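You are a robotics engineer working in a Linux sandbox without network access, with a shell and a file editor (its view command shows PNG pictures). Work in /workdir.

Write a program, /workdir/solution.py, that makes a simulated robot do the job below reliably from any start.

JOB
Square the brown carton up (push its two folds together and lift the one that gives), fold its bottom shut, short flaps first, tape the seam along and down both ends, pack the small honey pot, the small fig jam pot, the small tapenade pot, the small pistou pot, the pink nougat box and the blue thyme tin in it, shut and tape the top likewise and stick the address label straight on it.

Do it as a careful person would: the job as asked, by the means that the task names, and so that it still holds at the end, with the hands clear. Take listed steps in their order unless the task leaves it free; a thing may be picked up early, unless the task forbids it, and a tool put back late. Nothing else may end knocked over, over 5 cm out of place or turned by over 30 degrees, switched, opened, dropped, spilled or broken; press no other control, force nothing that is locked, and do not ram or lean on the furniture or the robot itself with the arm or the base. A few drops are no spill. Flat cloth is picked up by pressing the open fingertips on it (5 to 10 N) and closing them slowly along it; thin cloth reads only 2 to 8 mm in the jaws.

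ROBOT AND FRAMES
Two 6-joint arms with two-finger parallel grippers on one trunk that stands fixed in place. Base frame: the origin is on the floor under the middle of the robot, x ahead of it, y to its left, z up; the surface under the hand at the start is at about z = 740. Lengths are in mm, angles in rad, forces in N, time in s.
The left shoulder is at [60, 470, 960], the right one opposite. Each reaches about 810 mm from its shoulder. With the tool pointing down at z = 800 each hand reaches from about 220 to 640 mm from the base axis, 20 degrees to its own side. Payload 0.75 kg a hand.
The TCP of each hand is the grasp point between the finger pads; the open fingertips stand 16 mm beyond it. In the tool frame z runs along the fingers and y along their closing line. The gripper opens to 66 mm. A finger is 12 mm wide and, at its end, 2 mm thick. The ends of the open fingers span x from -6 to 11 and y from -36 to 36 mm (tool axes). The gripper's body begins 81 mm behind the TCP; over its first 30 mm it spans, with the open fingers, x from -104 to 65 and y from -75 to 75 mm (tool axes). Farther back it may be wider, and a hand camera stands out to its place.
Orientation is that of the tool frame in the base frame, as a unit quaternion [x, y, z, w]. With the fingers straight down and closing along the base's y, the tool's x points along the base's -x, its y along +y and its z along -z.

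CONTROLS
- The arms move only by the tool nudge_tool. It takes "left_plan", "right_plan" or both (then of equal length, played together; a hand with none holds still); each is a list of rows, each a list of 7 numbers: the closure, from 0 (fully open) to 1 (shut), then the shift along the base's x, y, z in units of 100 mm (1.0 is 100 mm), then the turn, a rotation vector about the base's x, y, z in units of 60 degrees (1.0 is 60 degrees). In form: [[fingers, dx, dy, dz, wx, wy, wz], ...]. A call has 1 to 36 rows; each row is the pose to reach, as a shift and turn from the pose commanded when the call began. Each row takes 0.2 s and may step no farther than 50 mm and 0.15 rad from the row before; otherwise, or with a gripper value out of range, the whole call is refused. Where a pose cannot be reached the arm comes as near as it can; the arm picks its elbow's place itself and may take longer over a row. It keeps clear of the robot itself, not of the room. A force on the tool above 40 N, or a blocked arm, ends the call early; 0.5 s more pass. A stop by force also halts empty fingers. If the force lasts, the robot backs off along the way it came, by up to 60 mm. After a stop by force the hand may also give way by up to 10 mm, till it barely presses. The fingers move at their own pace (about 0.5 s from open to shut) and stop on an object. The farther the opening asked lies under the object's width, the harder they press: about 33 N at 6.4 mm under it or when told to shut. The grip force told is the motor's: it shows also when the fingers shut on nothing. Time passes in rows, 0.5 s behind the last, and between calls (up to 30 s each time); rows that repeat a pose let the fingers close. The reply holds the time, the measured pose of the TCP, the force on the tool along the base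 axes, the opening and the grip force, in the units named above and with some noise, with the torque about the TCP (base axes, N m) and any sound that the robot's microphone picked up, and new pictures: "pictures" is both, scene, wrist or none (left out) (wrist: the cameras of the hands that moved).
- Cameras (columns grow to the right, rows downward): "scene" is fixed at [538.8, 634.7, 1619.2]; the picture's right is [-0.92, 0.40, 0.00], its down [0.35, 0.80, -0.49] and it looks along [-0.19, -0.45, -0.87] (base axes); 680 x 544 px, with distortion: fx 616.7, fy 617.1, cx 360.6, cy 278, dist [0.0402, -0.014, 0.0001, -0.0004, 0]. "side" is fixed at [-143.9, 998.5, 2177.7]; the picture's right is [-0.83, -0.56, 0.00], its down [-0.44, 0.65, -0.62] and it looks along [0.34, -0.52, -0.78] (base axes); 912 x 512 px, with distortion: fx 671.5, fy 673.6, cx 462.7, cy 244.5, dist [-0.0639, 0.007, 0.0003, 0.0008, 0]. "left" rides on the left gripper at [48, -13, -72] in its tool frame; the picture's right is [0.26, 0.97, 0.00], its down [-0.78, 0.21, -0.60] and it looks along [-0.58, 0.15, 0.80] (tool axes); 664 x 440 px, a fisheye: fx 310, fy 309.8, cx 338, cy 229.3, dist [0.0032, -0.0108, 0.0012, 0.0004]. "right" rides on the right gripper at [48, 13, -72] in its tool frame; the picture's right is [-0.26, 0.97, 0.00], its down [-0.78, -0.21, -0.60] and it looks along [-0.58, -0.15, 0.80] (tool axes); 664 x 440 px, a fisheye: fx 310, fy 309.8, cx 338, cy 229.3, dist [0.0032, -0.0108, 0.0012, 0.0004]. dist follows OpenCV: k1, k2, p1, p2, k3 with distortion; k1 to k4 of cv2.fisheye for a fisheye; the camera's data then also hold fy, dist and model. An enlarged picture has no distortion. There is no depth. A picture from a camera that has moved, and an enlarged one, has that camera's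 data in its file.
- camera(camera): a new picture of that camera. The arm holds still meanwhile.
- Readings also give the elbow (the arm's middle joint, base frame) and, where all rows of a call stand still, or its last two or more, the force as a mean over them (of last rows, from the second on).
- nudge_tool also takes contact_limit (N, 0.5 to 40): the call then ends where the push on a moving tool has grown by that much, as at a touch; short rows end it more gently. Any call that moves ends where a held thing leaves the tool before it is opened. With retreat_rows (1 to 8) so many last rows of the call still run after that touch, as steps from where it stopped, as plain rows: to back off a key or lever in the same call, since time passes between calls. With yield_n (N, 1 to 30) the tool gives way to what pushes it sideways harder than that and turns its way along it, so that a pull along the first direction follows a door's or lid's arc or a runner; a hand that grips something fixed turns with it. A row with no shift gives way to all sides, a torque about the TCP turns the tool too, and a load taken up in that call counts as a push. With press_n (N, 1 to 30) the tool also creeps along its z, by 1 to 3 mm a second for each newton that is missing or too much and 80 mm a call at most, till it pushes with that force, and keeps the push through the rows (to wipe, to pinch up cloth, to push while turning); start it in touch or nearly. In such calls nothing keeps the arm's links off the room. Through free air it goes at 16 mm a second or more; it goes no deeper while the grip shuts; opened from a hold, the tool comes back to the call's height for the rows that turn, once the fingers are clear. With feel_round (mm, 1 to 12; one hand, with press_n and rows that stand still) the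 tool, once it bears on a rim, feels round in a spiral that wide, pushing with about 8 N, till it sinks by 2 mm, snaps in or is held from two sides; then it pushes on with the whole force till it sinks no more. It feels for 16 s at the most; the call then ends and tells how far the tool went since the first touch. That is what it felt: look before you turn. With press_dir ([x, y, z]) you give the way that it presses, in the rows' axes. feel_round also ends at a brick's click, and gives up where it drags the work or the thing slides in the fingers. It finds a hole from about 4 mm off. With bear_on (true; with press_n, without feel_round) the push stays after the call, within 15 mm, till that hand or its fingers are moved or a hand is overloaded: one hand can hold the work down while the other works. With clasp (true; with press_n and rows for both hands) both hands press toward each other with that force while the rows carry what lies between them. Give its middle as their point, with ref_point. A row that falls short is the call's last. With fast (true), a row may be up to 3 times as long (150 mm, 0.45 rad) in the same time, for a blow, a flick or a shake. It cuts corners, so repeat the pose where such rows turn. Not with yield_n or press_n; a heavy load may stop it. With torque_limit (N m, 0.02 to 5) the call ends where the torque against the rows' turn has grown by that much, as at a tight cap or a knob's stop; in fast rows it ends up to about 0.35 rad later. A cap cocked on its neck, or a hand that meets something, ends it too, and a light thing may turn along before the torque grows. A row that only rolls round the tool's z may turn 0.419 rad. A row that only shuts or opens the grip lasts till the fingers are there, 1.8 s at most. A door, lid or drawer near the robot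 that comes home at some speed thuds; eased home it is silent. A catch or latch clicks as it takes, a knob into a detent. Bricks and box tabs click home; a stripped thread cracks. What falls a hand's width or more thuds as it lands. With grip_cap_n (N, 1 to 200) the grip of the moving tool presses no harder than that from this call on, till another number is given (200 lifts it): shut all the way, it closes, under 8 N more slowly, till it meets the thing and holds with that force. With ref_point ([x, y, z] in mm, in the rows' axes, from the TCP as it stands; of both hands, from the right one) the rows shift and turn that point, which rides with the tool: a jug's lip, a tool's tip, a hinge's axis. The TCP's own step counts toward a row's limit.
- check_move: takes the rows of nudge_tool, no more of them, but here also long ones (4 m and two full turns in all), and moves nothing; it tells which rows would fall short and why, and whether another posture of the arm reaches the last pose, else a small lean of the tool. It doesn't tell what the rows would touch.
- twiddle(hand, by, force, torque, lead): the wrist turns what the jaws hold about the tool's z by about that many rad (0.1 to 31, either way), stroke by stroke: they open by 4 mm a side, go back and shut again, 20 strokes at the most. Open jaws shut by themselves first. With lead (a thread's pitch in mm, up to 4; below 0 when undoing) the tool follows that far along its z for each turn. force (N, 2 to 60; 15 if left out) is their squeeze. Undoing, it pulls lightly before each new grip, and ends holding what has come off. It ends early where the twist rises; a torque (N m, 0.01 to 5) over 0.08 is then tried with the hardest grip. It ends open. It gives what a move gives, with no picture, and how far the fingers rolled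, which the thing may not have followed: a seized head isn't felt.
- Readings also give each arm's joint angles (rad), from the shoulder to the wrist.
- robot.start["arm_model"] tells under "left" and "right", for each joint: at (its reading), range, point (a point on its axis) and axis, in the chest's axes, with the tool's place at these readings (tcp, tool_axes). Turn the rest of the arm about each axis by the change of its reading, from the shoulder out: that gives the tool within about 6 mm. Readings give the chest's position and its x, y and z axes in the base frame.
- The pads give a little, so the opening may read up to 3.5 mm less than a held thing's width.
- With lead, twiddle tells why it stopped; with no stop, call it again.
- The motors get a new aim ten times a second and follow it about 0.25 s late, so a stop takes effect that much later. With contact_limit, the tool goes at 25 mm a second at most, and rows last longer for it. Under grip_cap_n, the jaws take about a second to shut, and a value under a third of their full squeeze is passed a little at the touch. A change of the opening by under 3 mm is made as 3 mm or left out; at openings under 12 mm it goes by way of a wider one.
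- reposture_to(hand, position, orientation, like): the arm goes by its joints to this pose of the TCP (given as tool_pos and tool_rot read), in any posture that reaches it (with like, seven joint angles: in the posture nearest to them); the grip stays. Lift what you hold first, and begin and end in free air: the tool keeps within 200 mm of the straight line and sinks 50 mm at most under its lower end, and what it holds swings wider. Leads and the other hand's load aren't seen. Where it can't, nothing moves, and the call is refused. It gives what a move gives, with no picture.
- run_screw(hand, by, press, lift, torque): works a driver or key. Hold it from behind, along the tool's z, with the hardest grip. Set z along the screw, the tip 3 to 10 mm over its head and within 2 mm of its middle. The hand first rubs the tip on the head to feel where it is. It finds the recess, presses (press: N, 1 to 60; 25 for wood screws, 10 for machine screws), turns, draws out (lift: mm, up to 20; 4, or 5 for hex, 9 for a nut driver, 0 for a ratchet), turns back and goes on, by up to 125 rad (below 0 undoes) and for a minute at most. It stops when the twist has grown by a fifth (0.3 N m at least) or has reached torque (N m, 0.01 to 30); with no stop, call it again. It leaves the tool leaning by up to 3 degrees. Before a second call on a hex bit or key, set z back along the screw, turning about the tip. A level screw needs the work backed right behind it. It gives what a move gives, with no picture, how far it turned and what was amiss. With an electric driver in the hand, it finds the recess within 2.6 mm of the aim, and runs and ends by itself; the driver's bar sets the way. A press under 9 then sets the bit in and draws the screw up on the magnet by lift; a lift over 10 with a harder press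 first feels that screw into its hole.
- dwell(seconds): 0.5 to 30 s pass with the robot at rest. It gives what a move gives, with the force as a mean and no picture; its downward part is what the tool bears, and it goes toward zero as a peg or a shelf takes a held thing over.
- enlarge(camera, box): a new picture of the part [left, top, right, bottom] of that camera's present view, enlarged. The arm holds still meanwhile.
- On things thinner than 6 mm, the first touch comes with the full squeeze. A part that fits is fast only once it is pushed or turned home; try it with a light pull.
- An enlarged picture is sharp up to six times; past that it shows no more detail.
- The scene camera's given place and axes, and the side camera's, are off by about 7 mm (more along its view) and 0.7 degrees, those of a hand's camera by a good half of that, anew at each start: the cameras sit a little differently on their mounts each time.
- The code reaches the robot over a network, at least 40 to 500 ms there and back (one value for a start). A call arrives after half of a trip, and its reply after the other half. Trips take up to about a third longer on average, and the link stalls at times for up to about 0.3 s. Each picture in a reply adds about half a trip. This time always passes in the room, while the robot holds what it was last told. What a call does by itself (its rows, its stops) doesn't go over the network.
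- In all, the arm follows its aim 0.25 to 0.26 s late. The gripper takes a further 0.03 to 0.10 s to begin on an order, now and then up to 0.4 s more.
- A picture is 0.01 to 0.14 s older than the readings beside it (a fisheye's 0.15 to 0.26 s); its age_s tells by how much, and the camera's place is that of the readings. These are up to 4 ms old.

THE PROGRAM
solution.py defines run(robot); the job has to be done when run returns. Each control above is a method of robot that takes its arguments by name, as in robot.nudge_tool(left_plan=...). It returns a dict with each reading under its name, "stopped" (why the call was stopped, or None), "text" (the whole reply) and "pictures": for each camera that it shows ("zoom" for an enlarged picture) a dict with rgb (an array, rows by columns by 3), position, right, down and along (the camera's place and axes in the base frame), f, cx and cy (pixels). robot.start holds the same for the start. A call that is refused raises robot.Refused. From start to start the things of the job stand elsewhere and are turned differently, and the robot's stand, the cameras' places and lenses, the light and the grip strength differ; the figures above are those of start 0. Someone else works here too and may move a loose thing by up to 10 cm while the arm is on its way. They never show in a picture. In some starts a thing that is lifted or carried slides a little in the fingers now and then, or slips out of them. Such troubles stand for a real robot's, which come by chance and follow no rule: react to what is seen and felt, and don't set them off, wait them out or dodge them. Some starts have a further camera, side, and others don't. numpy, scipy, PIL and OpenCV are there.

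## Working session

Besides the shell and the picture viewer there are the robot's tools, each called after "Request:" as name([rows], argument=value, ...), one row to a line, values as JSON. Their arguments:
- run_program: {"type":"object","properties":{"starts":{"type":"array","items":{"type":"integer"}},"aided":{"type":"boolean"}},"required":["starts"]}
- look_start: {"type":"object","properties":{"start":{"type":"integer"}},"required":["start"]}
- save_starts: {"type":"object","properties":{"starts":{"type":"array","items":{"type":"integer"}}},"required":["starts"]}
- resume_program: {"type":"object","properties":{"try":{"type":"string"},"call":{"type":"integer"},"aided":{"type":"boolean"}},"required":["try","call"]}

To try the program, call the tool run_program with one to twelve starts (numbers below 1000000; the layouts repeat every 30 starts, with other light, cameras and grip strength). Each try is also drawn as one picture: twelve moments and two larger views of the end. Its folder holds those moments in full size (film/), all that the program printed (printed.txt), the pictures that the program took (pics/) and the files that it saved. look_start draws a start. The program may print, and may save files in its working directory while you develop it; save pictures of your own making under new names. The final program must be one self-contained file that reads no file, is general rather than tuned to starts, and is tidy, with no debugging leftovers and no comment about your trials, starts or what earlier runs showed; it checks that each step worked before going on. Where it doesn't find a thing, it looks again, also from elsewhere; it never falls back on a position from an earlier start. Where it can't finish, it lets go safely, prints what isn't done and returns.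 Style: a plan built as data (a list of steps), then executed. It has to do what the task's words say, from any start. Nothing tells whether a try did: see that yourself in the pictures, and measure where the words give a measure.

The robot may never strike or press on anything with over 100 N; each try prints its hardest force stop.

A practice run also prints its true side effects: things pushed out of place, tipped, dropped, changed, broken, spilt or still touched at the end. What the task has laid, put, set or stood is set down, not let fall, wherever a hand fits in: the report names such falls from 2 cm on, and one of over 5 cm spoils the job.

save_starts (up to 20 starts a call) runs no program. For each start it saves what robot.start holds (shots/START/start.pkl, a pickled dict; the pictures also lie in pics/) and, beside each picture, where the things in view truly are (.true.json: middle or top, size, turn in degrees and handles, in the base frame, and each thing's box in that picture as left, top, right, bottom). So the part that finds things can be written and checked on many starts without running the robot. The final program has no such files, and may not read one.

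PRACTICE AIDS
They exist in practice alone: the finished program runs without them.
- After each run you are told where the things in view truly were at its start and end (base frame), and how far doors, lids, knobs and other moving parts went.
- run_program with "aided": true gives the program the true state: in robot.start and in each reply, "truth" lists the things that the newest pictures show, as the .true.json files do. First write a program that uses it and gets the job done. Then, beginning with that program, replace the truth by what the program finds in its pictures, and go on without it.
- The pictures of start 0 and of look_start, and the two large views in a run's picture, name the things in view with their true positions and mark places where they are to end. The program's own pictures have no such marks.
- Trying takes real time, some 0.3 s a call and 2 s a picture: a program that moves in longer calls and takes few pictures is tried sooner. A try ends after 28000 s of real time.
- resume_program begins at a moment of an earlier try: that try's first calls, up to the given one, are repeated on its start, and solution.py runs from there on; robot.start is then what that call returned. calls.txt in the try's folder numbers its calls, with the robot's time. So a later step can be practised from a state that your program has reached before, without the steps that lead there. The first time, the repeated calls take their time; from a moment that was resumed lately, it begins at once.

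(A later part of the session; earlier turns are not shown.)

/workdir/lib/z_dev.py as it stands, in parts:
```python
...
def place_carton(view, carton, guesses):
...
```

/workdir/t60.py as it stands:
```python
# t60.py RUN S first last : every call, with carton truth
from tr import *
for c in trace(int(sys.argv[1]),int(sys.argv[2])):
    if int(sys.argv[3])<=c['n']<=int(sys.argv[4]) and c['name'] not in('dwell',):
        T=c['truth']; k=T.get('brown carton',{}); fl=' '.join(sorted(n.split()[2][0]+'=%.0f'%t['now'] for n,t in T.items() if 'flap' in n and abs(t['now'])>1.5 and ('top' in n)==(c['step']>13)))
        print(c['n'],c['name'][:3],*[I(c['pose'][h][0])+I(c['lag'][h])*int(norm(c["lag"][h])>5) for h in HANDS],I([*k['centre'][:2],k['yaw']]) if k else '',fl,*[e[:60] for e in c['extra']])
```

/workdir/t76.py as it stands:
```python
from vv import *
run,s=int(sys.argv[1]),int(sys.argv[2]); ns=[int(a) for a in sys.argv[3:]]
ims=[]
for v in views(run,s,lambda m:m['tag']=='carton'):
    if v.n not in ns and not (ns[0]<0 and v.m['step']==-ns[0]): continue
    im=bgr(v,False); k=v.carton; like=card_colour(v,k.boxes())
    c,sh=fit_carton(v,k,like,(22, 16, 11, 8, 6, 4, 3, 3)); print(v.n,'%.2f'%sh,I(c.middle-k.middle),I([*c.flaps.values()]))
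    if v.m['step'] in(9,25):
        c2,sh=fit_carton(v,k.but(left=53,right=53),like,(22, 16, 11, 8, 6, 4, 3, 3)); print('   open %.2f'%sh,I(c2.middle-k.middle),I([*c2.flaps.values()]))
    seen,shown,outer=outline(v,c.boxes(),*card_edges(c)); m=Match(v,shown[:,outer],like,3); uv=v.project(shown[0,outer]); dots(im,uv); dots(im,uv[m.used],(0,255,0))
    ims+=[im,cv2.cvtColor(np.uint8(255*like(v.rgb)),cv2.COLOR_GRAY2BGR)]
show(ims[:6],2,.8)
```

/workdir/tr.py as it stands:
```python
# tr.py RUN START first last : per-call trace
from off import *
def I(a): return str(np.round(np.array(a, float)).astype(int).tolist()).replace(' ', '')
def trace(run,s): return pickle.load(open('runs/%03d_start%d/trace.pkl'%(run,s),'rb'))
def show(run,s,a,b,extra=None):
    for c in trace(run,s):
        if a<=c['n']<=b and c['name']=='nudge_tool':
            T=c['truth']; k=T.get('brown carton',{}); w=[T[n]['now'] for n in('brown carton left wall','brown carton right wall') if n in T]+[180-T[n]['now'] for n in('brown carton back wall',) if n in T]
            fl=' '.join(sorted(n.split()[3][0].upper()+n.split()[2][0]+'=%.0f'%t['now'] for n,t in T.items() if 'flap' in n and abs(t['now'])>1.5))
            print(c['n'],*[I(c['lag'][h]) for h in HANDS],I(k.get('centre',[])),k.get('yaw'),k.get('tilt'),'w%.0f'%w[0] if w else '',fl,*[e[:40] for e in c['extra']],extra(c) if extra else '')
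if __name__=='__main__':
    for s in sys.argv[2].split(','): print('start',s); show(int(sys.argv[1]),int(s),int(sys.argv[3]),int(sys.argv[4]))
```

Request:
run_program(starts=[3,13,14,15,26,27,29,85,69], aided=true)

```text
start 3: the program ran to its end; ended at 1216 s after 552 calls; force stops 0; side effects: none; picture: runs/085_start3/film.png
truly, at the start (base frame, mm): brown carton middle [440.0, 125.0, 742.0], turned -90.0 degrees; small honey pot middle [395.0, 328.0, 769.0], turned -179.0 degrees; brown carton inside top [400.0, 125.0, 838.0], turned -90.0 degrees; small fig jam pot middle [307.0, 326.0, 769.0], turned -179.0 degrees; small tapenade pot middle [393.0, 410.0, 769.0], turned -179.0 degrees; small pistou pot middle [305.0, 408.0, 769.0], turned -179.0 degrees; pink nougat box middle [392.0, 492.0, 762.0], turned -179.0 degrees; blue thyme tin middle [304.0, 490.0, 765.0], turned -179.0 degrees; address label middle [492.0, -265.0, 815.0], turned -90.0 degrees; brown carton back bottom flap middle [346.0, -65.0, 752.0], turned to 0.0 degrees (shut 90.0, open 0.0); brown carton back wall middle [440.0, -65.0, 752.0], turned to 178.0 degrees (shut 90.0, open 0.0); brown carton left bottom flap middle [350.0, 135.0, 749.0], turned to 0.0 degrees (shut 90.0, open 0.0); brown carton front bottom flap middle [346.0, 125.0, 742.0], turned to 0.0 degrees (shut 90.0, open 0.0); brown carton left wall middle [440.0, 135.0, 749.0], turned to 2.0 degrees (shut 90.0, open 0.0); preserves board middle [349.0, 409.0, 744.0], turned -179.0 degrees; brown carton back top flap middle [534.0, -65.0, 752.0], turned to 0.0 degrees (shut 90.0, open 0.0)
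truly, at the end (base frame, mm): brown carton middle [400.0, 68.0, 787.0], turned 1.0 degrees; small honey pot middle [477.0, -66.0, 768.0], turned -1.0 degrees; brown carton inside top [402.0, -28.0, 748.0], turned 1.0 degrees; small fig jam pot middle [471.0, 1.0, 768.0], turned 159.0 degrees; small tapenade pot middle [414.0, -67.0, 768.0], turned -151.0 degrees; small pistou pot middle [415.0, 6.0, 768.0], turned 162.0 degrees; pink nougat box middle [343.0, -62.0, 761.0], turned -95.0 degrees; blue thyme tin middle [347.0, -2.0, 764.0], turned 89.0 degrees; address label middle [406.0, 9.0, 835.0], turned -90.0 degrees; preserves board middle [349.0, 409.0, 744.0], turned -179.0 degrees; red tape gun middle [459.0, -397.0, 769.0], turned 1.0 degrees; label feeder middle [520.0, -265.0, 777.0], turned -90.0 degrees; brown carton back wall middle [410.0, -125.0, 787.0], turned to 92.0 degrees (shut 90.0, open 0.0); brown carton back top flap middle [409.0, -77.0, 833.0], turned to 90.1 degrees (shut 90.0, open 0.0); brown carton left top flap middle [346.0, -28.0, 829.0], turned to 90.0 degrees (shut 90.0, open 0.0); brown carton front top flap middle [401.0, 20.0, 833.0], turned to 90.2 degrees (shut 90.0, open 0.0)
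truly, parts that move: brown carton back bottom flap turns from 90 (shut) to 0 (open) degrees: 0 at the start, -0.1 to 90.3 on the way, 90 at the end; brown carton back wall turns from 90 (shut) to 0 (open) degrees: 178 at the start, 45 to 178 on the way, 92 at the end; brown carton left bottom flap turns from 90 (shut) to 0 (open) degrees: 0 at the start, 0 to 125.3 on the way, 89.8 at the end; brown carton front bottom flap turns from 90 (shut) to 0 (open) degrees: 0 at the start, -1.3 to 90.3 on the way, 90 at the end; brown carton left wall turns from 90 (shut) to 0 (open) degrees: 2 at the start, 2 to 135 on the way, 88 at the end; brown carton back top flap turns from 90 (shut) to 0 (open) degrees: 0 at the start, -0.8 to 90.3 on the way, 90.1 at the end; brown carton left top flap turns from 90 (shut) to 0 (open) degrees: 0 at the start, 0 to 108.3 on the way, 90 at the end; brown carton right bottom flap turns from 90 (shut) to 0 (open) degrees: -0 at the start, -0 to 124.3 on the way, 89.8 at the end
0#0 1#56 2#65 3#80 4#100 5#116 6#130 7#143 8#177 9#190 roller0[90,2,13] roller-1[89,-1,1] 10#227 11#232 12#232 (carton unseen #247) (carton unseen #250) 13#254 14#270 15#281 16#302 17#322 18#342 19#362 20#383 21#404 22#418 23#429 24#460 25#473 roller-3[87,-1,14] roller9[89,9,1] 26#511 27#516 label [-2,0,0] label [1,0,-1] 28#548 [end] #552 1216s

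start 13: the program ran to its end; ended at 1101 s after 544 calls; force stops 0; side effects: none; picture: runs/085_start13/film.png
truly, at the start (base frame, mm): brown carton middle [440.0, 125.0, 742.0], turned -90.0 degrees; small honey pot middle [346.0, 492.0, 769.0], turned -14.0 degrees; brown carton inside top [400.0, 125.0, 838.0], turned -90.0 degrees; small fig jam pot middle [432.0, 471.0, 769.0], turned -14.0 degrees; small tapenade pot middle [326.0, 413.0, 769.0], turned -14.0 degrees; small pistou pot middle [412.0, 391.0, 769.0], turned -14.0 degrees; pink nougat box middle [306.0, 333.0, 762.0], turned -14.0 degrees; blue thyme tin middle [392.0, 312.0, 765.0], turned -14.0 degrees; address label middle [492.0, -265.0, 815.0], turned -90.0 degrees; brown carton back bottom flap middle [346.0, -65.0, 752.0], turned to 0.0 degrees (shut 90.0, open 0.0); brown carton right bottom flap middle [350.0, -75.0, 745.0], turned to -0.0 degrees (shut 90.0, open 0.0); brown carton back wall middle [440.0, -65.0, 752.0], turned to 178.0 degrees (shut 90.0, open 0.0); brown carton left bottom flap middle [350.0, 135.0, 749.0], turned to 0.0 degrees (shut 90.0, open 0.0); brown carton front bottom flap middle [346.0, 125.0, 742.0], turned to 0.0 degrees (shut 90.0, open 0.0); brown carton left wall middle [440.0, 135.0, 749.0], turned to 2.0 degrees (shut 90.0, open 0.0); brown carton back top flap middle [534.0, -65.0, 752.0], turned to 0.0 degrees (shut 90.0, open 0.0)
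truly, at the end (base frame, mm): brown carton middle [403.0, 65.0, 787.0], turned 1.0 degrees; small honey pot middle [478.0, -69.0, 768.0], turned -134.0 degrees; brown carton inside top [404.0, -32.0, 748.0], turned 1.0 degrees; small fig jam pot middle [476.0, -2.0, 768.0], turned -53.0 degrees; small tapenade pot middle [418.0, -74.0, 768.0], turned -2.0 degrees; small pistou pot middle [425.0, 6.0, 768.0], turned -32.0 degrees; pink nougat box middle [341.0, -62.0, 761.0], turned -90.0 degrees; blue thyme tin middle [346.0, -6.0, 764.0], turned -89.0 degrees; address label middle [410.0, 7.0, 835.0], turned -90.0 degrees; preserves board middle [369.0, 402.0, 744.0], turned -14.0 degrees; red tape gun middle [454.0, -400.0, 769.0], turned 1.0 degrees; label feeder middle [520.0, -265.0, 777.0], turned -90.0 degrees; brown carton back wall middle [411.0, -129.0, 787.0], turned to 91.9 degrees (shut 90.0, open 0.0); brown carton back top flap middle [410.0, -81.0, 833.0], turned to 90.1 degrees (shut 90.0, open 0.0); brown carton left top flap middle [348.0, -31.0, 829.0], turned to 90.0 degrees (shut 90.0, open 0.0); brown carton front top flap middle [403.0, 16.0, 833.0], turned to 90.2 degrees (shut 90.0, open 0.0)
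truly, parts that move: brown carton back bottom flap turns from 90 (shut) to 0 (open) degrees: 0 at the start, -0.1 to 90.3 on the way, 90 at the end; brown carton right bottom flap turns from 90 (shut) to 0 (open) degrees: -0 at the start, -0 to 125.1 on the way, 89.8 at the end; brown carton back wall turns from 90 (shut) to 0 (open) degrees: 178 at the start, 45 to 178 on the way, 91.9 at the end; brown carton left bottom flap turns from 90 (shut) to 0 (open) degrees: 0 at the start, 0 to 124.1 on the way, 89.8 at the end; brown carton front bottom flap turns from 90 (shut) to 0 (open) degrees: 0 at the start, -1.5 to 90.4 on the way, 90 at the end; brown carton left wall turns from 90 (shut) to 0 (open) degrees: 2 at the start, 2 to 135 on the way, 88.1 at the end; brown carton back top flap turns from 90 (shut) to 0 (open) degrees: 0 at the start, -0.2 to 90.3 on the way, 90.1 at the end; brown carton right wall turns from 90 (shut) to 0 (open) degrees: 2 at the start, 2 to 91.4 on the way, 88.1 at the end
0#0 1#56 2#65 3#80 4#100 5#115 6#129 7#142 8#175 9#188 roller-5[91,-4,8] roller-1[93,0,0] 10#226 11#231 12#231 13#246 14#260 15#271 16#291 17#311 18#331 19#351 (nougat box unseen #372) 20#375 21#396 22#410 23#421 24#452 25#465 roller-7[89,-2,12] roller6[93,7,0] 26#503 27#508 label [-3,-2,1] label [3,0,-1] 28#540 [end] #544 1101s

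start 14: the program ran to its end; ended at 1160 s after 543 calls; force stops 0; side effects: none; picture: runs/085_start14/film.png
truly, at the start (base frame, mm): brown carton middle [440.0, 125.0, 742.0], turned -90.0 degrees; small honey pot middle [389.0, 308.0, 769.0], turned 91.0 degrees; brown carton inside top [400.0, 125.0, 838.0], turned -90.0 degrees; small fig jam pot middle [389.0, 396.0, 769.0], turned 91.0 degrees; small tapenade pot middle [471.0, 309.0, 769.0], turned 91.0 degrees; small pistou pot middle [471.0, 397.0, 769.0], turned 91.0 degrees; pink nougat box middle [553.0, 310.0, 762.0], turned 91.0 degrees; blue thyme tin middle [553.0, 398.0, 765.0], turned 91.0 degrees; address label middle [492.0, -265.0, 815.0], turned -90.0 degrees; brown carton back bottom flap middle [346.0, -65.0, 752.0], turned to 0.0 degrees (shut 90.0, open 0.0); brown carton right bottom flap middle [350.0, -75.0, 745.0], turned to -0.0 degrees (shut 90.0, open 0.0); brown carton left bottom flap middle [350.0, 135.0, 749.0], turned to 0.0 degrees (shut 90.0, open 0.0); brown carton front bottom flap middle [346.0, 125.0, 742.0], turned to 0.0 degrees (shut 90.0, open 0.0); brown carton back wall middle [440.0, -65.0, 752.0], turned to 178.0 degrees (shut 90.0, open 0.0); preserves board middle [471.0, 353.0, 744.0], turned 91.0 degrees; brown carton right wall middle [440.0, -75.0, 745.0], turned to 2.0 degrees (shut 90.0, open 0.0)
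truly, at the end (base frame, mm): brown carton middle [398.0, 61.0, 787.0], turned -1.0 degrees; small honey pot middle [471.0, -80.0, 768.0], turned 35.0 degrees; brown carton inside top [396.0, -36.0, 748.0], turned -1.0 degrees; small fig jam pot middle [469.0, -2.0, 768.0], turned 89.0 degrees; small tapenade pot middle [409.0, -78.0, 768.0], turned 4.0 degrees; small pistou pot middle [410.0, 1.0, 768.0], turned 91.0 degrees; pink nougat box middle [332.0, -65.0, 761.0], turned -97.0 degrees; blue thyme tin middle [342.0, -6.0, 764.0], turned 89.0 degrees; address label middle [400.0, 1.0, 835.0], turned -91.0 degrees; red tape gun middle [453.0, -396.0, 769.0], turned 2.0 degrees; preserves board middle [471.0, 353.0, 744.0], turned 91.0 degrees; label feeder middle [520.0, -265.0, 777.0], turned -90.0 degrees; brown carton back wall middle [401.0, -133.0, 787.0], turned to 91.7 degrees (shut 90.0, open 0.0); brown carton back top flap middle [401.0, -84.0, 833.0], turned to 90.1 degrees (shut 90.0, open 0.0); brown carton left top flap middle [340.0, -34.0, 829.0], turned to 90.0 degrees (shut 90.0, open 0.0); brown carton front top flap middle [397.0, 13.0, 833.0], turned to 90.2 degrees (shut 90.0, open 0.0)
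truly, parts that move: brown carton back bottom flap turns from 90 (shut) to 0 (open) degrees: 0 at the start, 0 to 90.3 on the way, 90 at the end; brown carton right bottom flap turns from 90 (shut) to 0 (open) degrees: -0 at the start, -0 to 124 on the way, 89.8 at the end; brown carton left bottom flap turns from 90 (shut) to 0 (open) degrees: 0 at the start, 0 to 124.8 on the way, 89.8 at the end; brown carton front bottom flap turns from 90 (shut) to 0 (open) degrees: 0 at the start, -2.1 to 90.3 on the way, 90 at the end; brown carton back wall turns from 90 (shut) to 0 (open) degrees: 178 at the start, 45 to 178 on the way, 91.7 at the end; brown carton right wall turns from 90 (shut) to 0 (open) degrees: 2 at the start, 2 to 135 on the way, 88.3 at the end; brown carton back top flap turns from 90 (shut) to 0 (open) degrees: 0 at the start, -0.9 to 90.3 on the way, 90.1 at the end; brown carton right top flap turns from 90 (shut) to 0 (open) degrees: -0 at the start, -0 to 109.9 on the way, 90 at the end
0#0 1#56 2#65 3#80 4#100 5#115 6#128 7#141 8#174 9#187 roller-3[89,0,9] roller4[92,2,0] 10#225 11#230 12#230 13#245 14#259 15#270 16#291 17#311 18#331 19#351 20#373 21#394 22#408 23#419 24#450 25#463 roller1[88,5,15] roller-3[92,-3,0] 26#502 27#507 label [-2,-2,0] label [1,-2,0] 28#539 [end] #543 1160s

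start 15: the program ran to its end; ended at 1147 s after 591 calls; force stops 0; side effects: none; picture: runs/085_start15/film.png
truly, at the start (base frame, mm): brown carton middle [433.0, 112.0, 742.0], turned -98.0 degrees; small honey pot middle [389.0, 350.0, 769.0], turned 100.0 degrees; brown carton inside top [394.0, 118.0, 838.0], turned -98.0 degrees; small fig jam pot middle [373.0, 436.0, 769.0], turned 100.0 degrees; small tapenade pot middle [469.0, 365.0, 769.0], turned 100.0 degrees; small pistou pot middle [453.0, 451.0, 769.0], turned 100.0 degrees; pink nougat box middle [550.0, 379.0, 762.0], turned 100.0 degrees; blue thyme tin middle [534.0, 466.0, 765.0], turned 100.0 degrees; address label middle [492.0, -265.0, 815.0], turned -90.0 degrees; brown carton left bottom flap middle [346.0, 135.0, 749.0], turned to 0.0 degrees (shut 90.0, open 0.0); brown carton front bottom flap middle [340.0, 125.0, 742.0], turned to 0.0 degrees (shut 90.0, open 0.0); brown carton back bottom flap middle [313.0, -63.0, 752.0], turned to 0.0 degrees (shut 90.0, open 0.0); brown carton right bottom flap middle [316.0, -73.0, 745.0], turned to -0.0 degrees (shut 90.0, open 0.0); preserves board middle [461.0, 408.0, 744.0], turned 100.0 degrees; brown carton left wall middle [435.0, 122.0, 749.0], turned to 2.0 degrees (shut 90.0, open 0.0); brown carton back wall middle [406.0, -76.0, 752.0], turned to 178.0 degrees (shut 90.0, open 0.0)
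truly, at the end (base frame, mm): brown carton middle [407.0, 67.0, 787.0], turned 0.0 degrees; small honey pot middle [479.0, -76.0, 768.0], turned 41.0 degrees; brown carton inside top [407.0, -30.0, 748.0], turned 0.0 degrees; small fig jam pot middle [477.0, 3.0, 768.0], turned 80.0 degrees; small tapenade pot middle [418.0, -70.0, 768.0], turned 7.0 degrees; small pistou pot middle [422.0, 6.0, 768.0], turned 100.0 degrees; pink nougat box middle [346.0, -64.0, 761.0], turned -100.0 degrees; blue thyme tin middle [348.0, -1.0, 764.0], turned 89.0 degrees; address label middle [407.0, 10.0, 835.0], turned -90.0 degrees; preserves board middle [461.0, 408.0, 744.0], turned 100.0 degrees; label feeder middle [520.0, -265.0, 777.0], turned -90.0 degrees; red tape gun middle [493.0, -400.0, 769.0], turned 2.0 degrees; brown carton back wall middle [409.0, -127.0, 787.0], turned to 90.6 degrees (shut 90.0, open 0.0); brown carton back top flap middle [409.0, -78.0, 833.0], turned to 90.1 degrees (shut 90.0, open 0.0); brown carton left top flap middle [349.0, -29.0, 829.0], turned to 90.0 degrees (shut 90.0, open 0.0); brown carton front top flap middle [407.0, 19.0, 833.0], turned to 90.2 degrees (shut 90.0, open 0.0)
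truly, parts that move: brown carton left bottom flap turns from 90 (shut) to 0 (open) degrees: 0 at the start, 0 to 123.6 on the way, 89.8 at the end; brown carton front bottom flap turns from 90 (shut) to 0 (open) degrees: 0 at the start, -2.1 to 90.3 on the way, 90 at the end; brown carton back bottom flap turns from 90 (shut) to 0 (open) degrees: 0 at the start, 0 to 90.3 on the way, 90 at the end; brown carton right bottom flap turns from 90 (shut) to 0 (open) degrees: -0 at the start, -0 to 123.7 on the way, 89.8 at the end; brown carton left wall turns from 90 (shut) to 0 (open) degrees: 2 at the start, 2 to 135 on the way, 89.4 at the end; brown carton back wall turns from 90 (shut) to 0 (open) degrees: 178 at the start, 45 to 178 on the way, 90.6 at the end; brown carton right wall turns from 90 (shut) to 0 (open) degrees: 2 at the start, 2 to 135 on the way, 89.4 at the end; brown carton back top flap turns from 90 (shut) to 0 (open) degrees: 0 at the start, -0.8 to 90.3 on the way, 90.1 at the end
0#0 1#56 2#71 3#86 4#106 5#122 6#136 7#149 8#182 9#195 roller2[86,1,8] roller4[88,4,0] 10#233 11#238 12#238 13#252 14#267 15#278 16#298 (fig jam pot unseen #318) 17#321 18#341 (pistou pot unseen #349) Could not pack the pistou pot: the pistou pot is not where it was.
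(pistou pot unseen #376) 19#379 #391 STOPPED Could not pack the nougat box: a move was stopped: stopped in row 5 (left hand): the held thing left the tool; the commanded pose is now the measured one.
20#422 21#443 22#457 23#468 24#499 25#512 roller-1[86,3,13] roller-3[88,-3,1] 26#550 27#555 label [0,-2,0] label [0,1,0] 28#587 [end] #591 1147s

start 26: the program ran to its end; ended at 1242 s after 566 calls; force stops 0; side effects: none; picture: runs/085_start26/film.png
truly, at the start (base frame, mm): brown carton middle [391.0, 127.0, 742.0], turned -91.0 degrees; small honey pot middle [511.0, 495.0, 769.0], turned -41.0 degrees; brown carton inside top [351.0, 128.0, 838.0], turned -91.0 degrees; small fig jam pot middle [577.0, 437.0, 769.0], turned -41.0 degrees; small tapenade pot middle [457.0, 433.0, 769.0], turned -41.0 degrees; small pistou pot middle [523.0, 375.0, 769.0], turned -41.0 degrees; pink nougat box middle [403.0, 371.0, 762.0], turned -41.0 degrees; blue thyme tin middle [470.0, 313.0, 765.0], turned -41.0 degrees; address label middle [487.0, -255.0, 815.0], turned -88.0 degrees; brown carton back bottom flap middle [294.0, -61.0, 752.0], turned to 0.0 degrees (shut 90.0, open 0.0); brown carton right bottom flap middle [298.0, -72.0, 745.0], turned to -0.0 degrees (shut 90.0, open 0.0); brown carton left bottom flap middle [301.0, 139.0, 749.0], turned to 0.0 degrees (shut 90.0, open 0.0); brown carton front bottom flap middle [297.0, 129.0, 742.0], turned to 0.0 degrees (shut 90.0, open 0.0); brown carton back wall middle [388.0, -63.0, 752.0], turned to 178.0 degrees (shut 90.0, open 0.0); brown carton left wall middle [391.0, 137.0, 749.0], turned to 2.0 degrees (shut 90.0, open 0.0); preserves board middle [490.0, 404.0, 744.0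], turned -41.0 degrees
truly, at the end (base frame, mm): brown carton middle [398.0, 60.0, 787.0], turned 0.0 degrees; small honey pot middle [473.0, -82.0, 768.0], turned -123.0 degrees; brown carton inside top [399.0, -36.0, 748.0], turned 0.0 degrees; small fig jam pot middle [469.0, -3.0, 768.0], turned -40.0 degrees; small tapenade pot middle [408.0, -76.0, 768.0], turned 7.0 degrees; small pistou pot middle [415.0, -2.0, 768.0], turned -95.0 degrees; pink nougat box middle [338.0, -70.0, 761.0], turned -95.0 degrees; blue thyme tin middle [343.0, -10.0, 764.0], turned -90.0 degrees; address label middle [400.0, 1.0, 835.0], turned -90.0 degrees; red tape gun middle [452.0, -398.0, 769.0], turned -1.0 degrees; label feeder middle [515.0, -254.0, 777.0], turned -88.0 degrees; preserves board middle [490.0, 404.0, 744.0], turned -41.0 degrees; brown carton back wall middle [404.0, -133.0, 787.0], turned to 91.7 degrees (shut 90.0, open 0.0); brown carton back top flap middle [404.0, -85.0, 833.0], turned to 90.1 degrees (shut 90.0, open 0.0); brown carton left top flap middle [343.0, -35.0, 829.0], turned to 90.0 degrees (shut 90.0, open 0.0); brown carton right top flap middle [460.0, -37.0, 829.0], turned to 90.0 degrees (shut 90.0, open 0.0)
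truly, parts that move: brown carton back bottom flap turns from 90 (shut) to 0 (open) degrees: 0 at the start, 0 to 90.3 on the way, 90 at the end; brown carton right bottom flap turns from 90 (shut) to 0 (open) degrees: -0 at the start, -0 to 124.4 on the way, 89.8 at the end; brown carton left bottom flap turns from 90 (shut) to 0 (open) degrees: 0 at the start, 0 to 124.3 on the way, 89.8 at the end; brown carton front bottom flap turns from 90 (shut) to 0 (open) degrees: 0 at the start, -1.1 to 90.4 on the way, 90 at the end; brown carton back wall turns from 90 (shut) to 0 (open) degrees: 178 at the start, 45 to 178 on the way, 91.7 at the end; brown carton left wall turns from 90 (shut) to 0 (open) degrees: 2 at the start, 2 to 135 on the way, 88.3 at the end; brown carton back top flap turns from 90 (shut) to 0 (open) degrees: 0 at the start, -0.9 to 90.3 on the way, 90.1 at the end; brown carton right wall turns from 90 (shut) to 0 (open) degrees: 2 at the start, 2 to 91.3 on the way, 88.3 at the end
0#0 1#56 2#68 3#83 4#103 5#119 6#133 7#146 8#179 9#192 roller23[91,17,5] roller-4[89,-3,0] 10#231 11#236 12#236 13#251 14#265 15#276 16#296 17#316 18#336 #347 STOPPED Could not pack the pistou pot: a move was stopped: stopped in row 9 (left hand): the held thing left the tool; the commanded pose is now the measured one.
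19#377 20#398 21#419 22#433 23#444 24#475 25#488 roller-1[88,1,11] roller6[91,4,0] 26#525 27#530 label [1,1,1] label [-2,0,0] 28#562 [end] #566 1242s

start 27: the program ran to its end; ended at 1205 s after 563 calls; force stops 0; side effects: none; picture: runs/085_start27/film.png
truly, at the start (base frame, mm): brown carton middle [398.0, 152.0, 742.0], turned -67.0 degrees; small honey pot middle [430.0, 389.0, 769.0], turned 105.0 degrees; brown carton inside top [361.0, 136.0, 838.0], turned -67.0 degrees; small fig jam pot middle [408.0, 474.0, 769.0], turned 105.0 degrees; small tapenade pot middle [510.0, 411.0, 769.0], turned 105.0 degrees; small pistou pot middle [487.0, 496.0, 769.0], turned 105.0 degrees; pink nougat box middle [589.0, 432.0, 762.0], turned 105.0 degrees; blue thyme tin middle [566.0, 517.0, 765.0], turned 105.0 degrees; address label middle [492.0, -265.0, 815.0], turned -90.0 degrees; brown carton left bottom flap middle [311.0, 126.0, 749.0], turned to 0.0 degrees (shut 90.0, open 0.0); brown carton front bottom flap middle [311.0, 115.0, 742.0], turned to 0.0 degrees (shut 90.0, open 0.0); brown carton back bottom flap middle [384.0, -60.0, 752.0], turned to 0.0 degrees (shut 90.0, open 0.0); brown carton left wall middle [394.0, 161.0, 749.0], turned to 2.0 degrees (shut 90.0, open 0.0); brown carton right bottom flap middle [392.0, -68.0, 745.0], turned to -0.0 degrees (shut 90.0, open 0.0); brown carton back wall middle [471.0, -24.0, 752.0], turned to 178.0 degrees (shut 90.0, open 0.0); brown carton left top flap middle [477.0, 196.0, 749.0], turned to 0.0 degrees (shut 90.0, open 0.0)
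truly, at the end (base frame, mm): brown carton middle [404.0, 65.0, 787.0], turned 1.0 degrees; small honey pot middle [477.0, -66.0, 768.0], turned 24.0 degrees; brown carton inside top [405.0, -32.0, 748.0], turned 1.0 degrees; small fig jam pot middle [475.0, 1.0, 768.0], turned 87.0 degrees; small tapenade pot middle [419.0, -72.0, 768.0], turned 18.0 degrees; small pistou pot middle [418.0, 5.0, 768.0], turned 106.0 degrees; pink nougat box middle [347.0, -62.0, 761.0], turned -89.0 degrees; blue thyme tin middle [347.0, -6.0, 764.0], turned 90.0 degrees; address label middle [407.0, 4.0, 835.0], turned -90.0 degrees; red tape gun middle [464.0, -393.0, 769.0], turned 2.0 degrees; label feeder middle [520.0, -265.0, 777.0], turned -90.0 degrees; brown carton back wall middle [412.0, -129.0, 787.0], turned to 91.7 degrees (shut 90.0, open 0.0); brown carton back top flap middle [411.0, -81.0, 833.0], turned to 90.2 degrees (shut 90.0, open 0.0); preserves board middle [498.0, 453.0, 744.0], turned 105.0 degrees; brown carton left top flap middle [349.0, -31.0, 829.0], turned to 90.0 degrees (shut 90.0, open 0.0); brown carton front top flap middle [405.0, 17.0, 833.0], turned to 90.2 degrees (shut 90.0, open 0.0)
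truly, parts that move: brown carton left bottom flap turns from 90 (shut) to 0 (open) degrees: 0 at the start, 0 to 125.2 on the way, 89.8 at the end; brown carton front bottom flap turns from 90 (shut) to 0 (open) degrees: 0 at the start, -1.7 to 90.4 on the way, 90 at the end; brown carton back bottom flap turns from 90 (shut) to 0 (open) degrees: 0 at the start, 0 to 90.3 on the way, 90 at the end; brown carton left wall turns from 90 (shut) to 0 (open) degrees: 2 at the start, 2 to 135 on the way, 88.3 at the end; brown carton right bottom flap turns from 90 (shut) to 0 (open) degrees: -0 at the start, -0 to 121.9 on the way, 89.8 at the end; brown carton back wall turns from 90 (shut) to 0 (open) degrees: 178 at the start, 45 to 178 on the way, 91.7 at the end; brown carton left top flap turns from 90 (shut) to 0 (open) degrees: 0 at the start, 0 to 107 on the way, 90 at the end; brown carton back top flap turns from 90 (shut) to 0 (open) degrees: 0 at the start, -0.8 to 90.3 on the way, 90.2 at the end
0#0 1#57 2#66 3#81 4#101 5#117 6#131 7#144 8#178 9#191 roller-1[91,3,13] roller9[92,7,0] 10#229 11#234 12#234 (carton unseen #249) 13#252 14#265 15#276 16#296 17#316 18#336 19#356 (nougat box unseen #365) Could not pack the nougat box: the nougat box is not where it was.
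20#394 21#415 22#429 23#440 24#471 25#484 roller3[88,6,13] roller10[91,8,0] 26#522 27#527 label [-1,-1,1] label [-1,-2,-1] 28#559 [end] #563 1205s

start 29: the program ran to its end; ended at 1411 s after 640 calls; force stops 0; side effects: none; picture: runs/085_start29/film.png
truly, at the start (base frame, mm): brown carton middle [394.0, 66.0, 742.0], turned -84.0 degrees; small honey pot middle [518.0, 345.0, 769.0], turned -147.0 degrees; brown carton inside top [354.0, 62.0, 838.0], turned -84.0 degrees; small fig jam pot middle [444.0, 298.0, 769.0], turned -147.0 degrees; small tapenade pot middle [474.0, 414.0, 769.0], turned -147.0 degrees; small pistou pot middle [400.0, 367.0, 769.0], turned -147.0 degrees; pink nougat box middle [429.0, 483.0, 762.0], turned -147.0 degrees; blue thyme tin middle [355.0, 436.0, 765.0], turned -147.0 degrees; address label middle [517.0, -300.0, 815.0], turned -92.0 degrees; brown carton left bottom flap middle [303.0, 66.0, 749.0], turned to 0.0 degrees (shut 90.0, open 0.0); brown carton front bottom flap middle [300.0, 56.0, 742.0], turned to 0.0 degrees (shut 90.0, open 0.0); brown carton back bottom flap middle [321.0, -133.0, 752.0], turned to 0.0 degrees (shut 90.0, open 0.0); brown carton right bottom flap middle [326.0, -143.0, 745.0], turned to -0.0 degrees (shut 90.0, open 0.0); brown carton left wall middle [393.0, 76.0, 749.0], turned to 2.0 degrees (shut 90.0, open 0.0); brown carton back wall middle [415.0, -123.0, 752.0], turned to 178.0 degrees (shut 90.0, open 0.0); brown carton right wall middle [416.0, -133.0, 745.0], turned to 2.0 degrees (shut 90.0, open 0.0)
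truly, at the end (base frame, mm): brown carton middle [401.0, 69.0, 787.0], turned 1.0 degrees; small honey pot middle [477.0, -66.0, 768.0], turned 133.0 degrees; brown carton inside top [402.0, -28.0, 748.0], turned 1.0 degrees; small fig jam pot middle [472.0, 3.0, 768.0], turned -148.0 degrees; small tapenade pot middle [418.0, -71.0, 768.0], turned -174.0 degrees; pink nougat box middle [344.0, -60.0, 761.0], turned -89.0 degrees; address label middle [405.0, 11.0, 835.0], turned -89.0 degrees; preserves board middle [437.0, 391.0, 744.0], turned -147.0 degrees; red tape gun middle [473.0, -445.0, 769.0], turned -2.0 degrees; label feeder middle [545.0, -301.0, 777.0], turned -92.0 degrees; brown carton back wall middle [411.0, -125.0, 787.0], turned to 92.0 degrees (shut 90.0, open 0.0); brown carton back top flap middle [410.0, -77.0, 833.0], turned to 90.1 degrees (shut 90.0, open 0.0); brown carton left top flap middle [347.0, -28.0, 829.0], turned to 90.0 degrees (shut 90.0, open 0.0); brown carton front top flap middle [402.0, 20.0, 833.0], turned to 90.2 degrees (shut 90.0, open 0.0); brown carton right top flap middle [464.0, -29.0, 829.0], turned to 90.0 degrees (shut 90.0, open 0.0); brown carton back bottom flap middle [410.0, -77.0, 742.0], turned to 90.0 degrees (shut 90.0, open 0.0)
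truly, parts that move: brown carton left bottom flap turns from 90 (shut) to 0 (open) degrees: 0 at the start, 0 to 125.3 on the way, 89.8 at the end; brown carton front bottom flap turns from 90 (shut) to 0 (open) degrees: 0 at the start, -2 to 90.4 on the way, 90 at the end; brown carton back bottom flap turns from 90 (shut) to 0 (open) degrees: 0 at the start, -0.1 to 90.3 on the way, 90 at the end; brown carton right bottom flap turns from 90 (shut) to 0 (open) degrees: -0 at the start, -0 to 124.6 on the way, 89.8 at the end; brown carton left wall turns from 90 (shut) to 0 (open) degrees: 2 at the start, 2 to 135 on the way, 88 at the end; brown carton back wall turns from 90 (shut) to 0 (open) degrees: 178 at the start, 45 to 178 on the way, 92 at the end; brown carton right wall turns from 90 (shut) to 0 (open) degrees: 2 at the start, 2 to 135 on the way, 88 at the end; brown carton back top flap turns from 90 (shut) to 0 (open) degrees: 0 at the start, -0.7 to 90.3 on the way, 90.1 at the end
0#0 1#56 2#65 3#80 4#100 5#115 6#129 7#142 8#176 9#189 roller9[89,8,7] Could not tape the bottom: the roller slipped off the carton.
roller16[85,11,3] Could not tape the bottom: the roller slipped off the carton.
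roller2[88,5,12] roller7[92,8,0] 10#312 11#317 12#317 13#331 14#346 15#357 16#377 17#397 (tapenade pot unseen #405) Could not pack the tapenade pot: the tapenade pot is not where it was.
18#432 19#452 20#473 21#494 22#508 23#519 24#549 25#562 roller-1[88,4,12] roller4[89,5,0] 26#599 27#604 label [-1,1,0] label [0,0,0] 28#636 [end] #640 1411s

start 85: the program ran to its end; ended at 1066 s after 543 calls; force stops 0; side effects: none; picture: runs/085_start85/film.png
truly, at the start (base frame, mm): brown carton middle [408.0, 107.0, 742.0], turned -75.0 degrees; small honey pot middle [357.0, 478.0, 769.0], turned 1.0 degrees; brown carton inside top [370.0, 97.0, 838.0], turned -75.0 degrees; small fig jam pot middle [445.0, 479.0, 769.0], turned 1.0 degrees; small tapenade pot middle [358.0, 396.0, 769.0], turned 1.0 degrees; small pistou pot middle [446.0, 397.0, 769.0], turned 1.0 degrees; pink nougat box middle [360.0, 314.0, 762.0], turned 1.0 degrees; blue thyme tin middle [448.0, 315.0, 765.0], turned 1.0 degrees; address label middle [509.0, -304.0, 815.0], turned -92.0 degrees; brown carton left bottom flap middle [319.0, 94.0, 749.0], turned to 0.0 degrees (shut 90.0, open 0.0); brown carton front bottom flap middle [318.0, 83.0, 742.0], turned to 0.0 degrees (shut 90.0, open 0.0); brown carton left wall middle [406.0, 117.0, 749.0], turned to 2.0 degrees (shut 90.0, open 0.0); brown carton back bottom flap middle [367.0, -100.0, 752.0], turned to 0.0 degrees (shut 90.0, open 0.0); brown carton right bottom flap middle [373.0, -109.0, 745.0], turned to -0.0 degrees (shut 90.0, open 0.0); brown carton back wall middle [457.0, -76.0, 752.0], turned to 178.0 degrees (shut 90.0, open 0.0); preserves board middle [402.0, 397.0, 744.0], turned 1.0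 degrees
truly, at the end (base frame, mm): brown carton middle [396.0, 65.0, 787.0], turned 0.0 degrees; brown carton inside top [397.0, -32.0, 748.0], turned 0.0 degrees; small fig jam pot middle [469.0, -2.0, 768.0], turned -58.0 degrees; small pistou pot middle [410.0, 2.0, 768.0], turned -38.0 degrees; pink nougat box middle [340.0, -66.0, 761.0], turned -94.0 degrees; blue thyme tin middle [340.0, -5.0, 764.0], turned -91.0 degrees; address label middle [399.0, 3.0, 835.0], turned -90.0 degrees; preserves board middle [402.0, 397.0, 744.0], turned 1.0 degrees; label feeder middle [537.0, -304.0, 777.0], turned -92.0 degrees; red tape gun middle [479.0, -451.0, 769.0], turned 1.0 degrees; brown carton back wall middle [402.0, -128.0, 787.0], turned to 91.4 degrees (shut 90.0, open 0.0); brown carton back top flap middle [401.0, -80.0, 833.0], turned to 90.2 degrees (shut 90.0, open 0.0); brown carton left top flap middle [340.0, -31.0, 829.0], turned to 90.0 degrees (shut 90.0, open 0.0); brown carton front top flap middle [396.0, 17.0, 833.0], turned to 90.2 degrees (shut 90.0, open 0.0); brown carton right top flap middle [458.0, -32.0, 829.0], turned to 90.0 degrees (shut 90.0, open 0.0); brown carton back bottom flap middle [401.0, -80.0, 742.0], turned to 90.0 degrees (shut 90.0, open 0.0)
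truly, parts that move: brown carton left bottom flap turns from 90 (shut) to 0 (open) degrees: 0 at the start, 0 to 124.8 on the way, 89.8 at the end; brown carton front bottom flap turns from 90 (shut) to 0 (open) degrees: 0 at the start, -1.2 to 90.4 on the way, 90 at the end; brown carton left wall turns from 90 (shut) to 0 (open) degrees: 2 at the start, 2 to 135 on the way, 88.6 at the end; brown carton back bottom flap turns from 90 (shut) to 0 (open) degrees: 0 at the start, 0 to 90.3 on the way, 90 at the end; brown carton right bottom flap turns from 90 (shut) to 0 (open) degrees: -0 at the start, -0 to 124.1 on the way, 89.8 at the end; brown carton back wall turns from 90 (shut) to 0 (open) degrees: 178 at the start, 45 to 178 on the way, 91.4 at the end; brown carton right wall turns from 90 (shut) to 0 (open) degrees: 2 at the start, 2 to 135 on the way, 88.6 at the end; brown carton back top flap turns from 90 (shut) to 0 (open) degrees: 0 at the start, -0.7 to 90.3 on the way, 90.2 at the end
0#0 1#56 2#65 3#80 4#100 5#115 6#129 7#142 8#175 9#188 roller-1[88,2,15] roller10[89,8,1] 10#227 11#232 12#232 13#246 (carton err [-5,-1,0,0,0,-1,0,-1] res 1 #261) 14#261 15#272 16#292 17#312 18#332 19#352 20#373 21#394 22#408 23#419 24#450 25#463 roller1?[88,2,13] roller9[89,7,0] 26#502 27#507 label [-1,5,1] label [1,-4,0] 28#539 [end] #543 1066s

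start 69: the program ran to its end; ended at 1213 s after 558 calls; force stops 0; side effects: none; picture: runs/085_start69/film.png
truly, at the start (base frame, mm): brown carton middle [367.0, 104.0, 742.0], turned -80.0 degrees; small honey pot middle [413.0, 413.0, 769.0], turned -78.0 degrees; brown carton inside top [328.0, 97.0, 838.0], turned -80.0 degrees; small fig jam pot middle [431.0, 327.0, 769.0], turned -78.0 degrees; small tapenade pot middle [333.0, 396.0, 769.0], turned -78.0 degrees; small pistou pot middle [351.0, 310.0, 769.0], turned -78.0 degrees; pink nougat box middle [253.0, 379.0, 762.0], turned -78.0 degrees; blue thyme tin middle [271.0, 293.0, 765.0], turned -78.0 degrees; address label middle [470.0, -263.0, 815.0], turned -91.0 degrees; brown carton left bottom flap middle [277.0, 98.0, 749.0], turned to 0.0 degrees (shut 90.0, open 0.0); brown carton front bottom flap middle [275.0, 88.0, 742.0], turned to 0.0 degrees (shut 90.0, open 0.0); brown carton back bottom flap middle [308.0, -99.0, 752.0], turned to 0.0 degrees (shut 90.0, open 0.0); brown carton left wall middle [365.0, 114.0, 749.0], turned to 2.0 degrees (shut 90.0, open 0.0); brown carton right bottom flap middle [313.0, -109.0, 745.0], turned to -0.0 degrees (shut 90.0, open 0.0); brown carton back wall middle [400.0, -83.0, 752.0], turned to 178.0 degrees (shut 90.0, open 0.0); brown carton right wall middle [402.0, -93.0, 745.0], turned to 2.0 degrees (shut 90.0, open 0.0)
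truly, at the end (base frame, mm): brown carton middle [405.0, 65.0, 787.0], turned 1.0 degrees; small honey pot middle [484.0, -69.0, 768.0], turned 145.0 degrees; small fig jam pot middle [474.0, 2.0, 768.0], turned -156.0 degrees; small tapenade pot middle [419.0, -68.0, 768.0], turned -8.0 degrees; small pistou pot middle [421.0, 7.0, 768.0], turned -77.0 degrees; pink nougat box middle [350.0, -60.0, 761.0], turned -91.0 degrees; blue thyme tin middle [350.0, -3.0, 764.0], turned -89.0 degrees; address label middle [410.0, 10.0, 835.0], turned -89.0 degrees; preserves board middle [342.0, 353.0, 744.0], turned -78.0 degrees; red tape gun middle [413.0, -404.0, 769.0], turned -1.0 degrees; label feeder middle [498.0, -264.0, 777.0], turned -91.0 degrees; brown carton back wall middle [415.0, -128.0, 787.0], turned to 92.0 degrees (shut 90.0, open 0.0); brown carton back top flap middle [414.0, -80.0, 833.0], turned to 90.2 degrees (shut 90.0, open 0.0); brown carton left top flap middle [351.0, -31.0, 829.0], turned to 90.0 degrees (shut 90.0, open 0.0); brown carton front top flap middle [406.0, 17.0, 833.0], turned to 90.2 degrees (shut 90.0, open 0.0); brown carton back bottom flap middle [414.0, -80.0, 742.0], turned to 90.0 degrees (shut 90.0, open 0.0)
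truly, parts that move: brown carton left bottom flap turns from 90 (shut) to 0 (open) degrees: 0 at the start, 0 to 123.8 on the way, 89.8 at the end; brown carton front bottom flap turns from 90 (shut) to 0 (open) degrees: 0 at the start, -1.8 to 90.3 on the way, 90 at the end; brown carton back bottom flap turns from 90 (shut) to 0 (open) degrees: 0 at the start, 0 to 90.3 on the way, 90 at the end; brown carton left wall turns from 90 (shut) to 0 (open) degrees: 2 at the start, 2 to 135 on the way, 88 at the end; brown carton right bottom flap turns from 90 (shut) to 0 (open) degrees: -0 at the start, -0 to 123.6 on the way, 89.8 at the end; brown carton back wall turns from 90 (shut) to 0 (open) degrees: 178 at the start, 45 to 178 on the way, 92 at the end; brown carton right wall turns from 90 (shut) to 0 (open) degrees: 2 at the start, 2 to 135 on the way, 88 at the end; brown carton back top flap turns from 90 (shut) to 0 (open) degrees: 0 at the start, -0.8 to 90.3 on the way, 90.2 at the end
0#0 1#56 2#68 3#83 4#103 5#118 6#132 7#145 8#179 9#192 roller0[91,3,9] roller8[92,7,0] 10#230 11#235 12#235 13#250 14#263 15#274 16#294 (fig jam pot unseen #302) Could not pack the fig jam pot: the fig jam pot is not where it was.
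17#329 18#349 19#369 20#390 21#411 22#425 23#436 24#467 25#480 roller4[88,5,16] roller9[88,10,0] 26#517 27#522 label [-1,-1,1] label [1,2,0] 28#554 [end] #558 1212s
```

```bash
cd /workdir; cp -r lib old/lib085
export OMP_NUM_THREADS=1; python3 t60.py 85 29 186 204; python3 t60.py 85 29 225 243; python3 t76.py 85 3 247 250 253
```

```text
186 nud [416,-52,938] [352,-466,764] [404,59,-179] b=90 f=87 l=90 r=90
187 nud [416,-52,938] [352,-466,763] [404,59,-179] b=90 f=87 l=90 r=90
188 nud [416,-52,938] [394,-449,881] [404,59,-179] b=90 f=87 l=90 r=90
189 nud [416,-52,938] [403,-454,996] [404,59,-179] b=90 f=87 l=90 r=90
190 nud [421,-52,938] [404,-454,996] [404,58,-179] b=90 f=88 l=90 r=90
191 nud [422,-51,938][6,1,0] [557,-41,1144] [404,58,-179] b=90 f=88 l=90 r=90
193 cam [422,-51,938][6,1,0] [557,-41,1144] [404,58,-179] b=90 f=88 l=90 r=90 taken
194 nud [423,-51,938][7,1,0] [565,-38,1081] [404,58,-179] b=90 f=88 l=90 r=90
195 nud [423,-51,938][7,1,0] [561,-45,1084] [404,58,-179] b=90 f=88 l=90 r=90
196 nud [423,-51,938][7,1,0] [554,-48,1086][3,-8,1] [404,58,-179] b=90 f=88 l=90 r=90
197 nud [423,-51,938][7,1,0] [553,-46,1123][2,-5,-3] [404,58,-179] b=90 f=88 l=90 r=90 heard: rip, rip
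198 nud [424,-51,938][8,1,0] [566,-48,1147][8,-7,-2] [404,58,-179] b=90 f=88 l=90 r=90 heard: rip
199 nud [424,-51,938][8,1,0] [562,-41,1121][4,0,-14] [404,58,-179] b=90 f=88 l=90 r=90 heard: rip
200 nud [424,-51,938][8,1,0] [391,-38,1223] [404,58,-179] b=90 f=88 l=90 r=90 heard: snap
201 nud [416,-11,1006] [390,-38,1223] [404,56,-179] b=90 f=88 l=90 r=90
202 nud [416,-10,1007] [403,-454,996] [404,56,-179] b=90 f=88 l=90 r=90
203 nud [416,-9,1007] [403,-454,996] [404,56,-179] b=90 f=88 l=90 r=90
204 nud [416,-9,1007] [403,-454,996] [404,56,-179] b=90 f=88 l=90 r=90
225 nud [277,152,1105] [372,-464,764] [404,56,-179] b=90 f=88 l=90 r=90
226 nud [277,152,1105] [373,-464,763] [404,56,-179] b=90 f=88 l=90 r=90
227 nud [277,152,1105] [415,-448,882] [404,56,-179] f=88 l=90 r=90
228 nud [277,152,1106] [424,-453,995] [404,56,-179] b=90 f=88 l=90 r=90
229 rep [407,-70,1050][132,-222,-56] [424,-454,996] [404,56,-179] b=90 f=88 l=90 r=90
230 nud [408,-72,1006] [424,-454,996] [404,56,-179] b=90 f=88 l=90 r=90
231 nud [412,-49,938] [424,-454,998] [404,56,-179] b=90 f=88 l=90 r=90
232 nud [420,-46,938][8,3,0] [424,-454,998] [404,56,-179] b=90 f=88 l=90 r=90
233 nud [421,-46,938][9,3,0] [555,-38,1143] [404,56,-179] b=90 f=88 l=90 r=90
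235 cam [422,-46,938][10,3,0] [556,-39,1144] [404,56,-179] b=90 f=88 l=90 r=90 taken
236 nud [422,-46,938][10,3,0] [562,-39,1080][-3,2,-5] [404,56,-179] b=90 f=88 l=90 r=90 heard: snap
237 nud [422,-45,938][10,3,0] [560,-46,1084][0,-5,0] [404,56,-179] b=90 f=88 l=90 r=90
238 nud [422,-45,938][11,3,0] [555,-48,1085][3,-8,1] [404,57,-179] b=90 f=88 l=90 r=90
239 nud [423,-45,938][11,4,0] [552,-45,1123][0,-4,-3] [404,57,-179] b=90 f=88 l=90 r=90 heard: rip
240 nud [423,-45,938][11,4,0] [565,-48,1149][6,-7,0] [404,57,-179] b=90 f=88 l=90 r=90 heard: rip
241 nud [423,-45,938][11,4,0] [561,-41,1119][2,0,-16] [404,57,-179] b=90 f=88 l=90 r=90 heard: rip
242 nud [423,-45,938][11,4,0] [388,-37,1223] [404,57,-179] b=90 f=88 l=90 r=90 heard: snap
243 nud [415,-3,1005] [388,-37,1223] [404,57,-179] b=90 f=88 l=90 r=90
247 0.70 [1,-5,1] [0,1,2,1]
250 0.68 [1,-3,1] [0,1,0,0]
```

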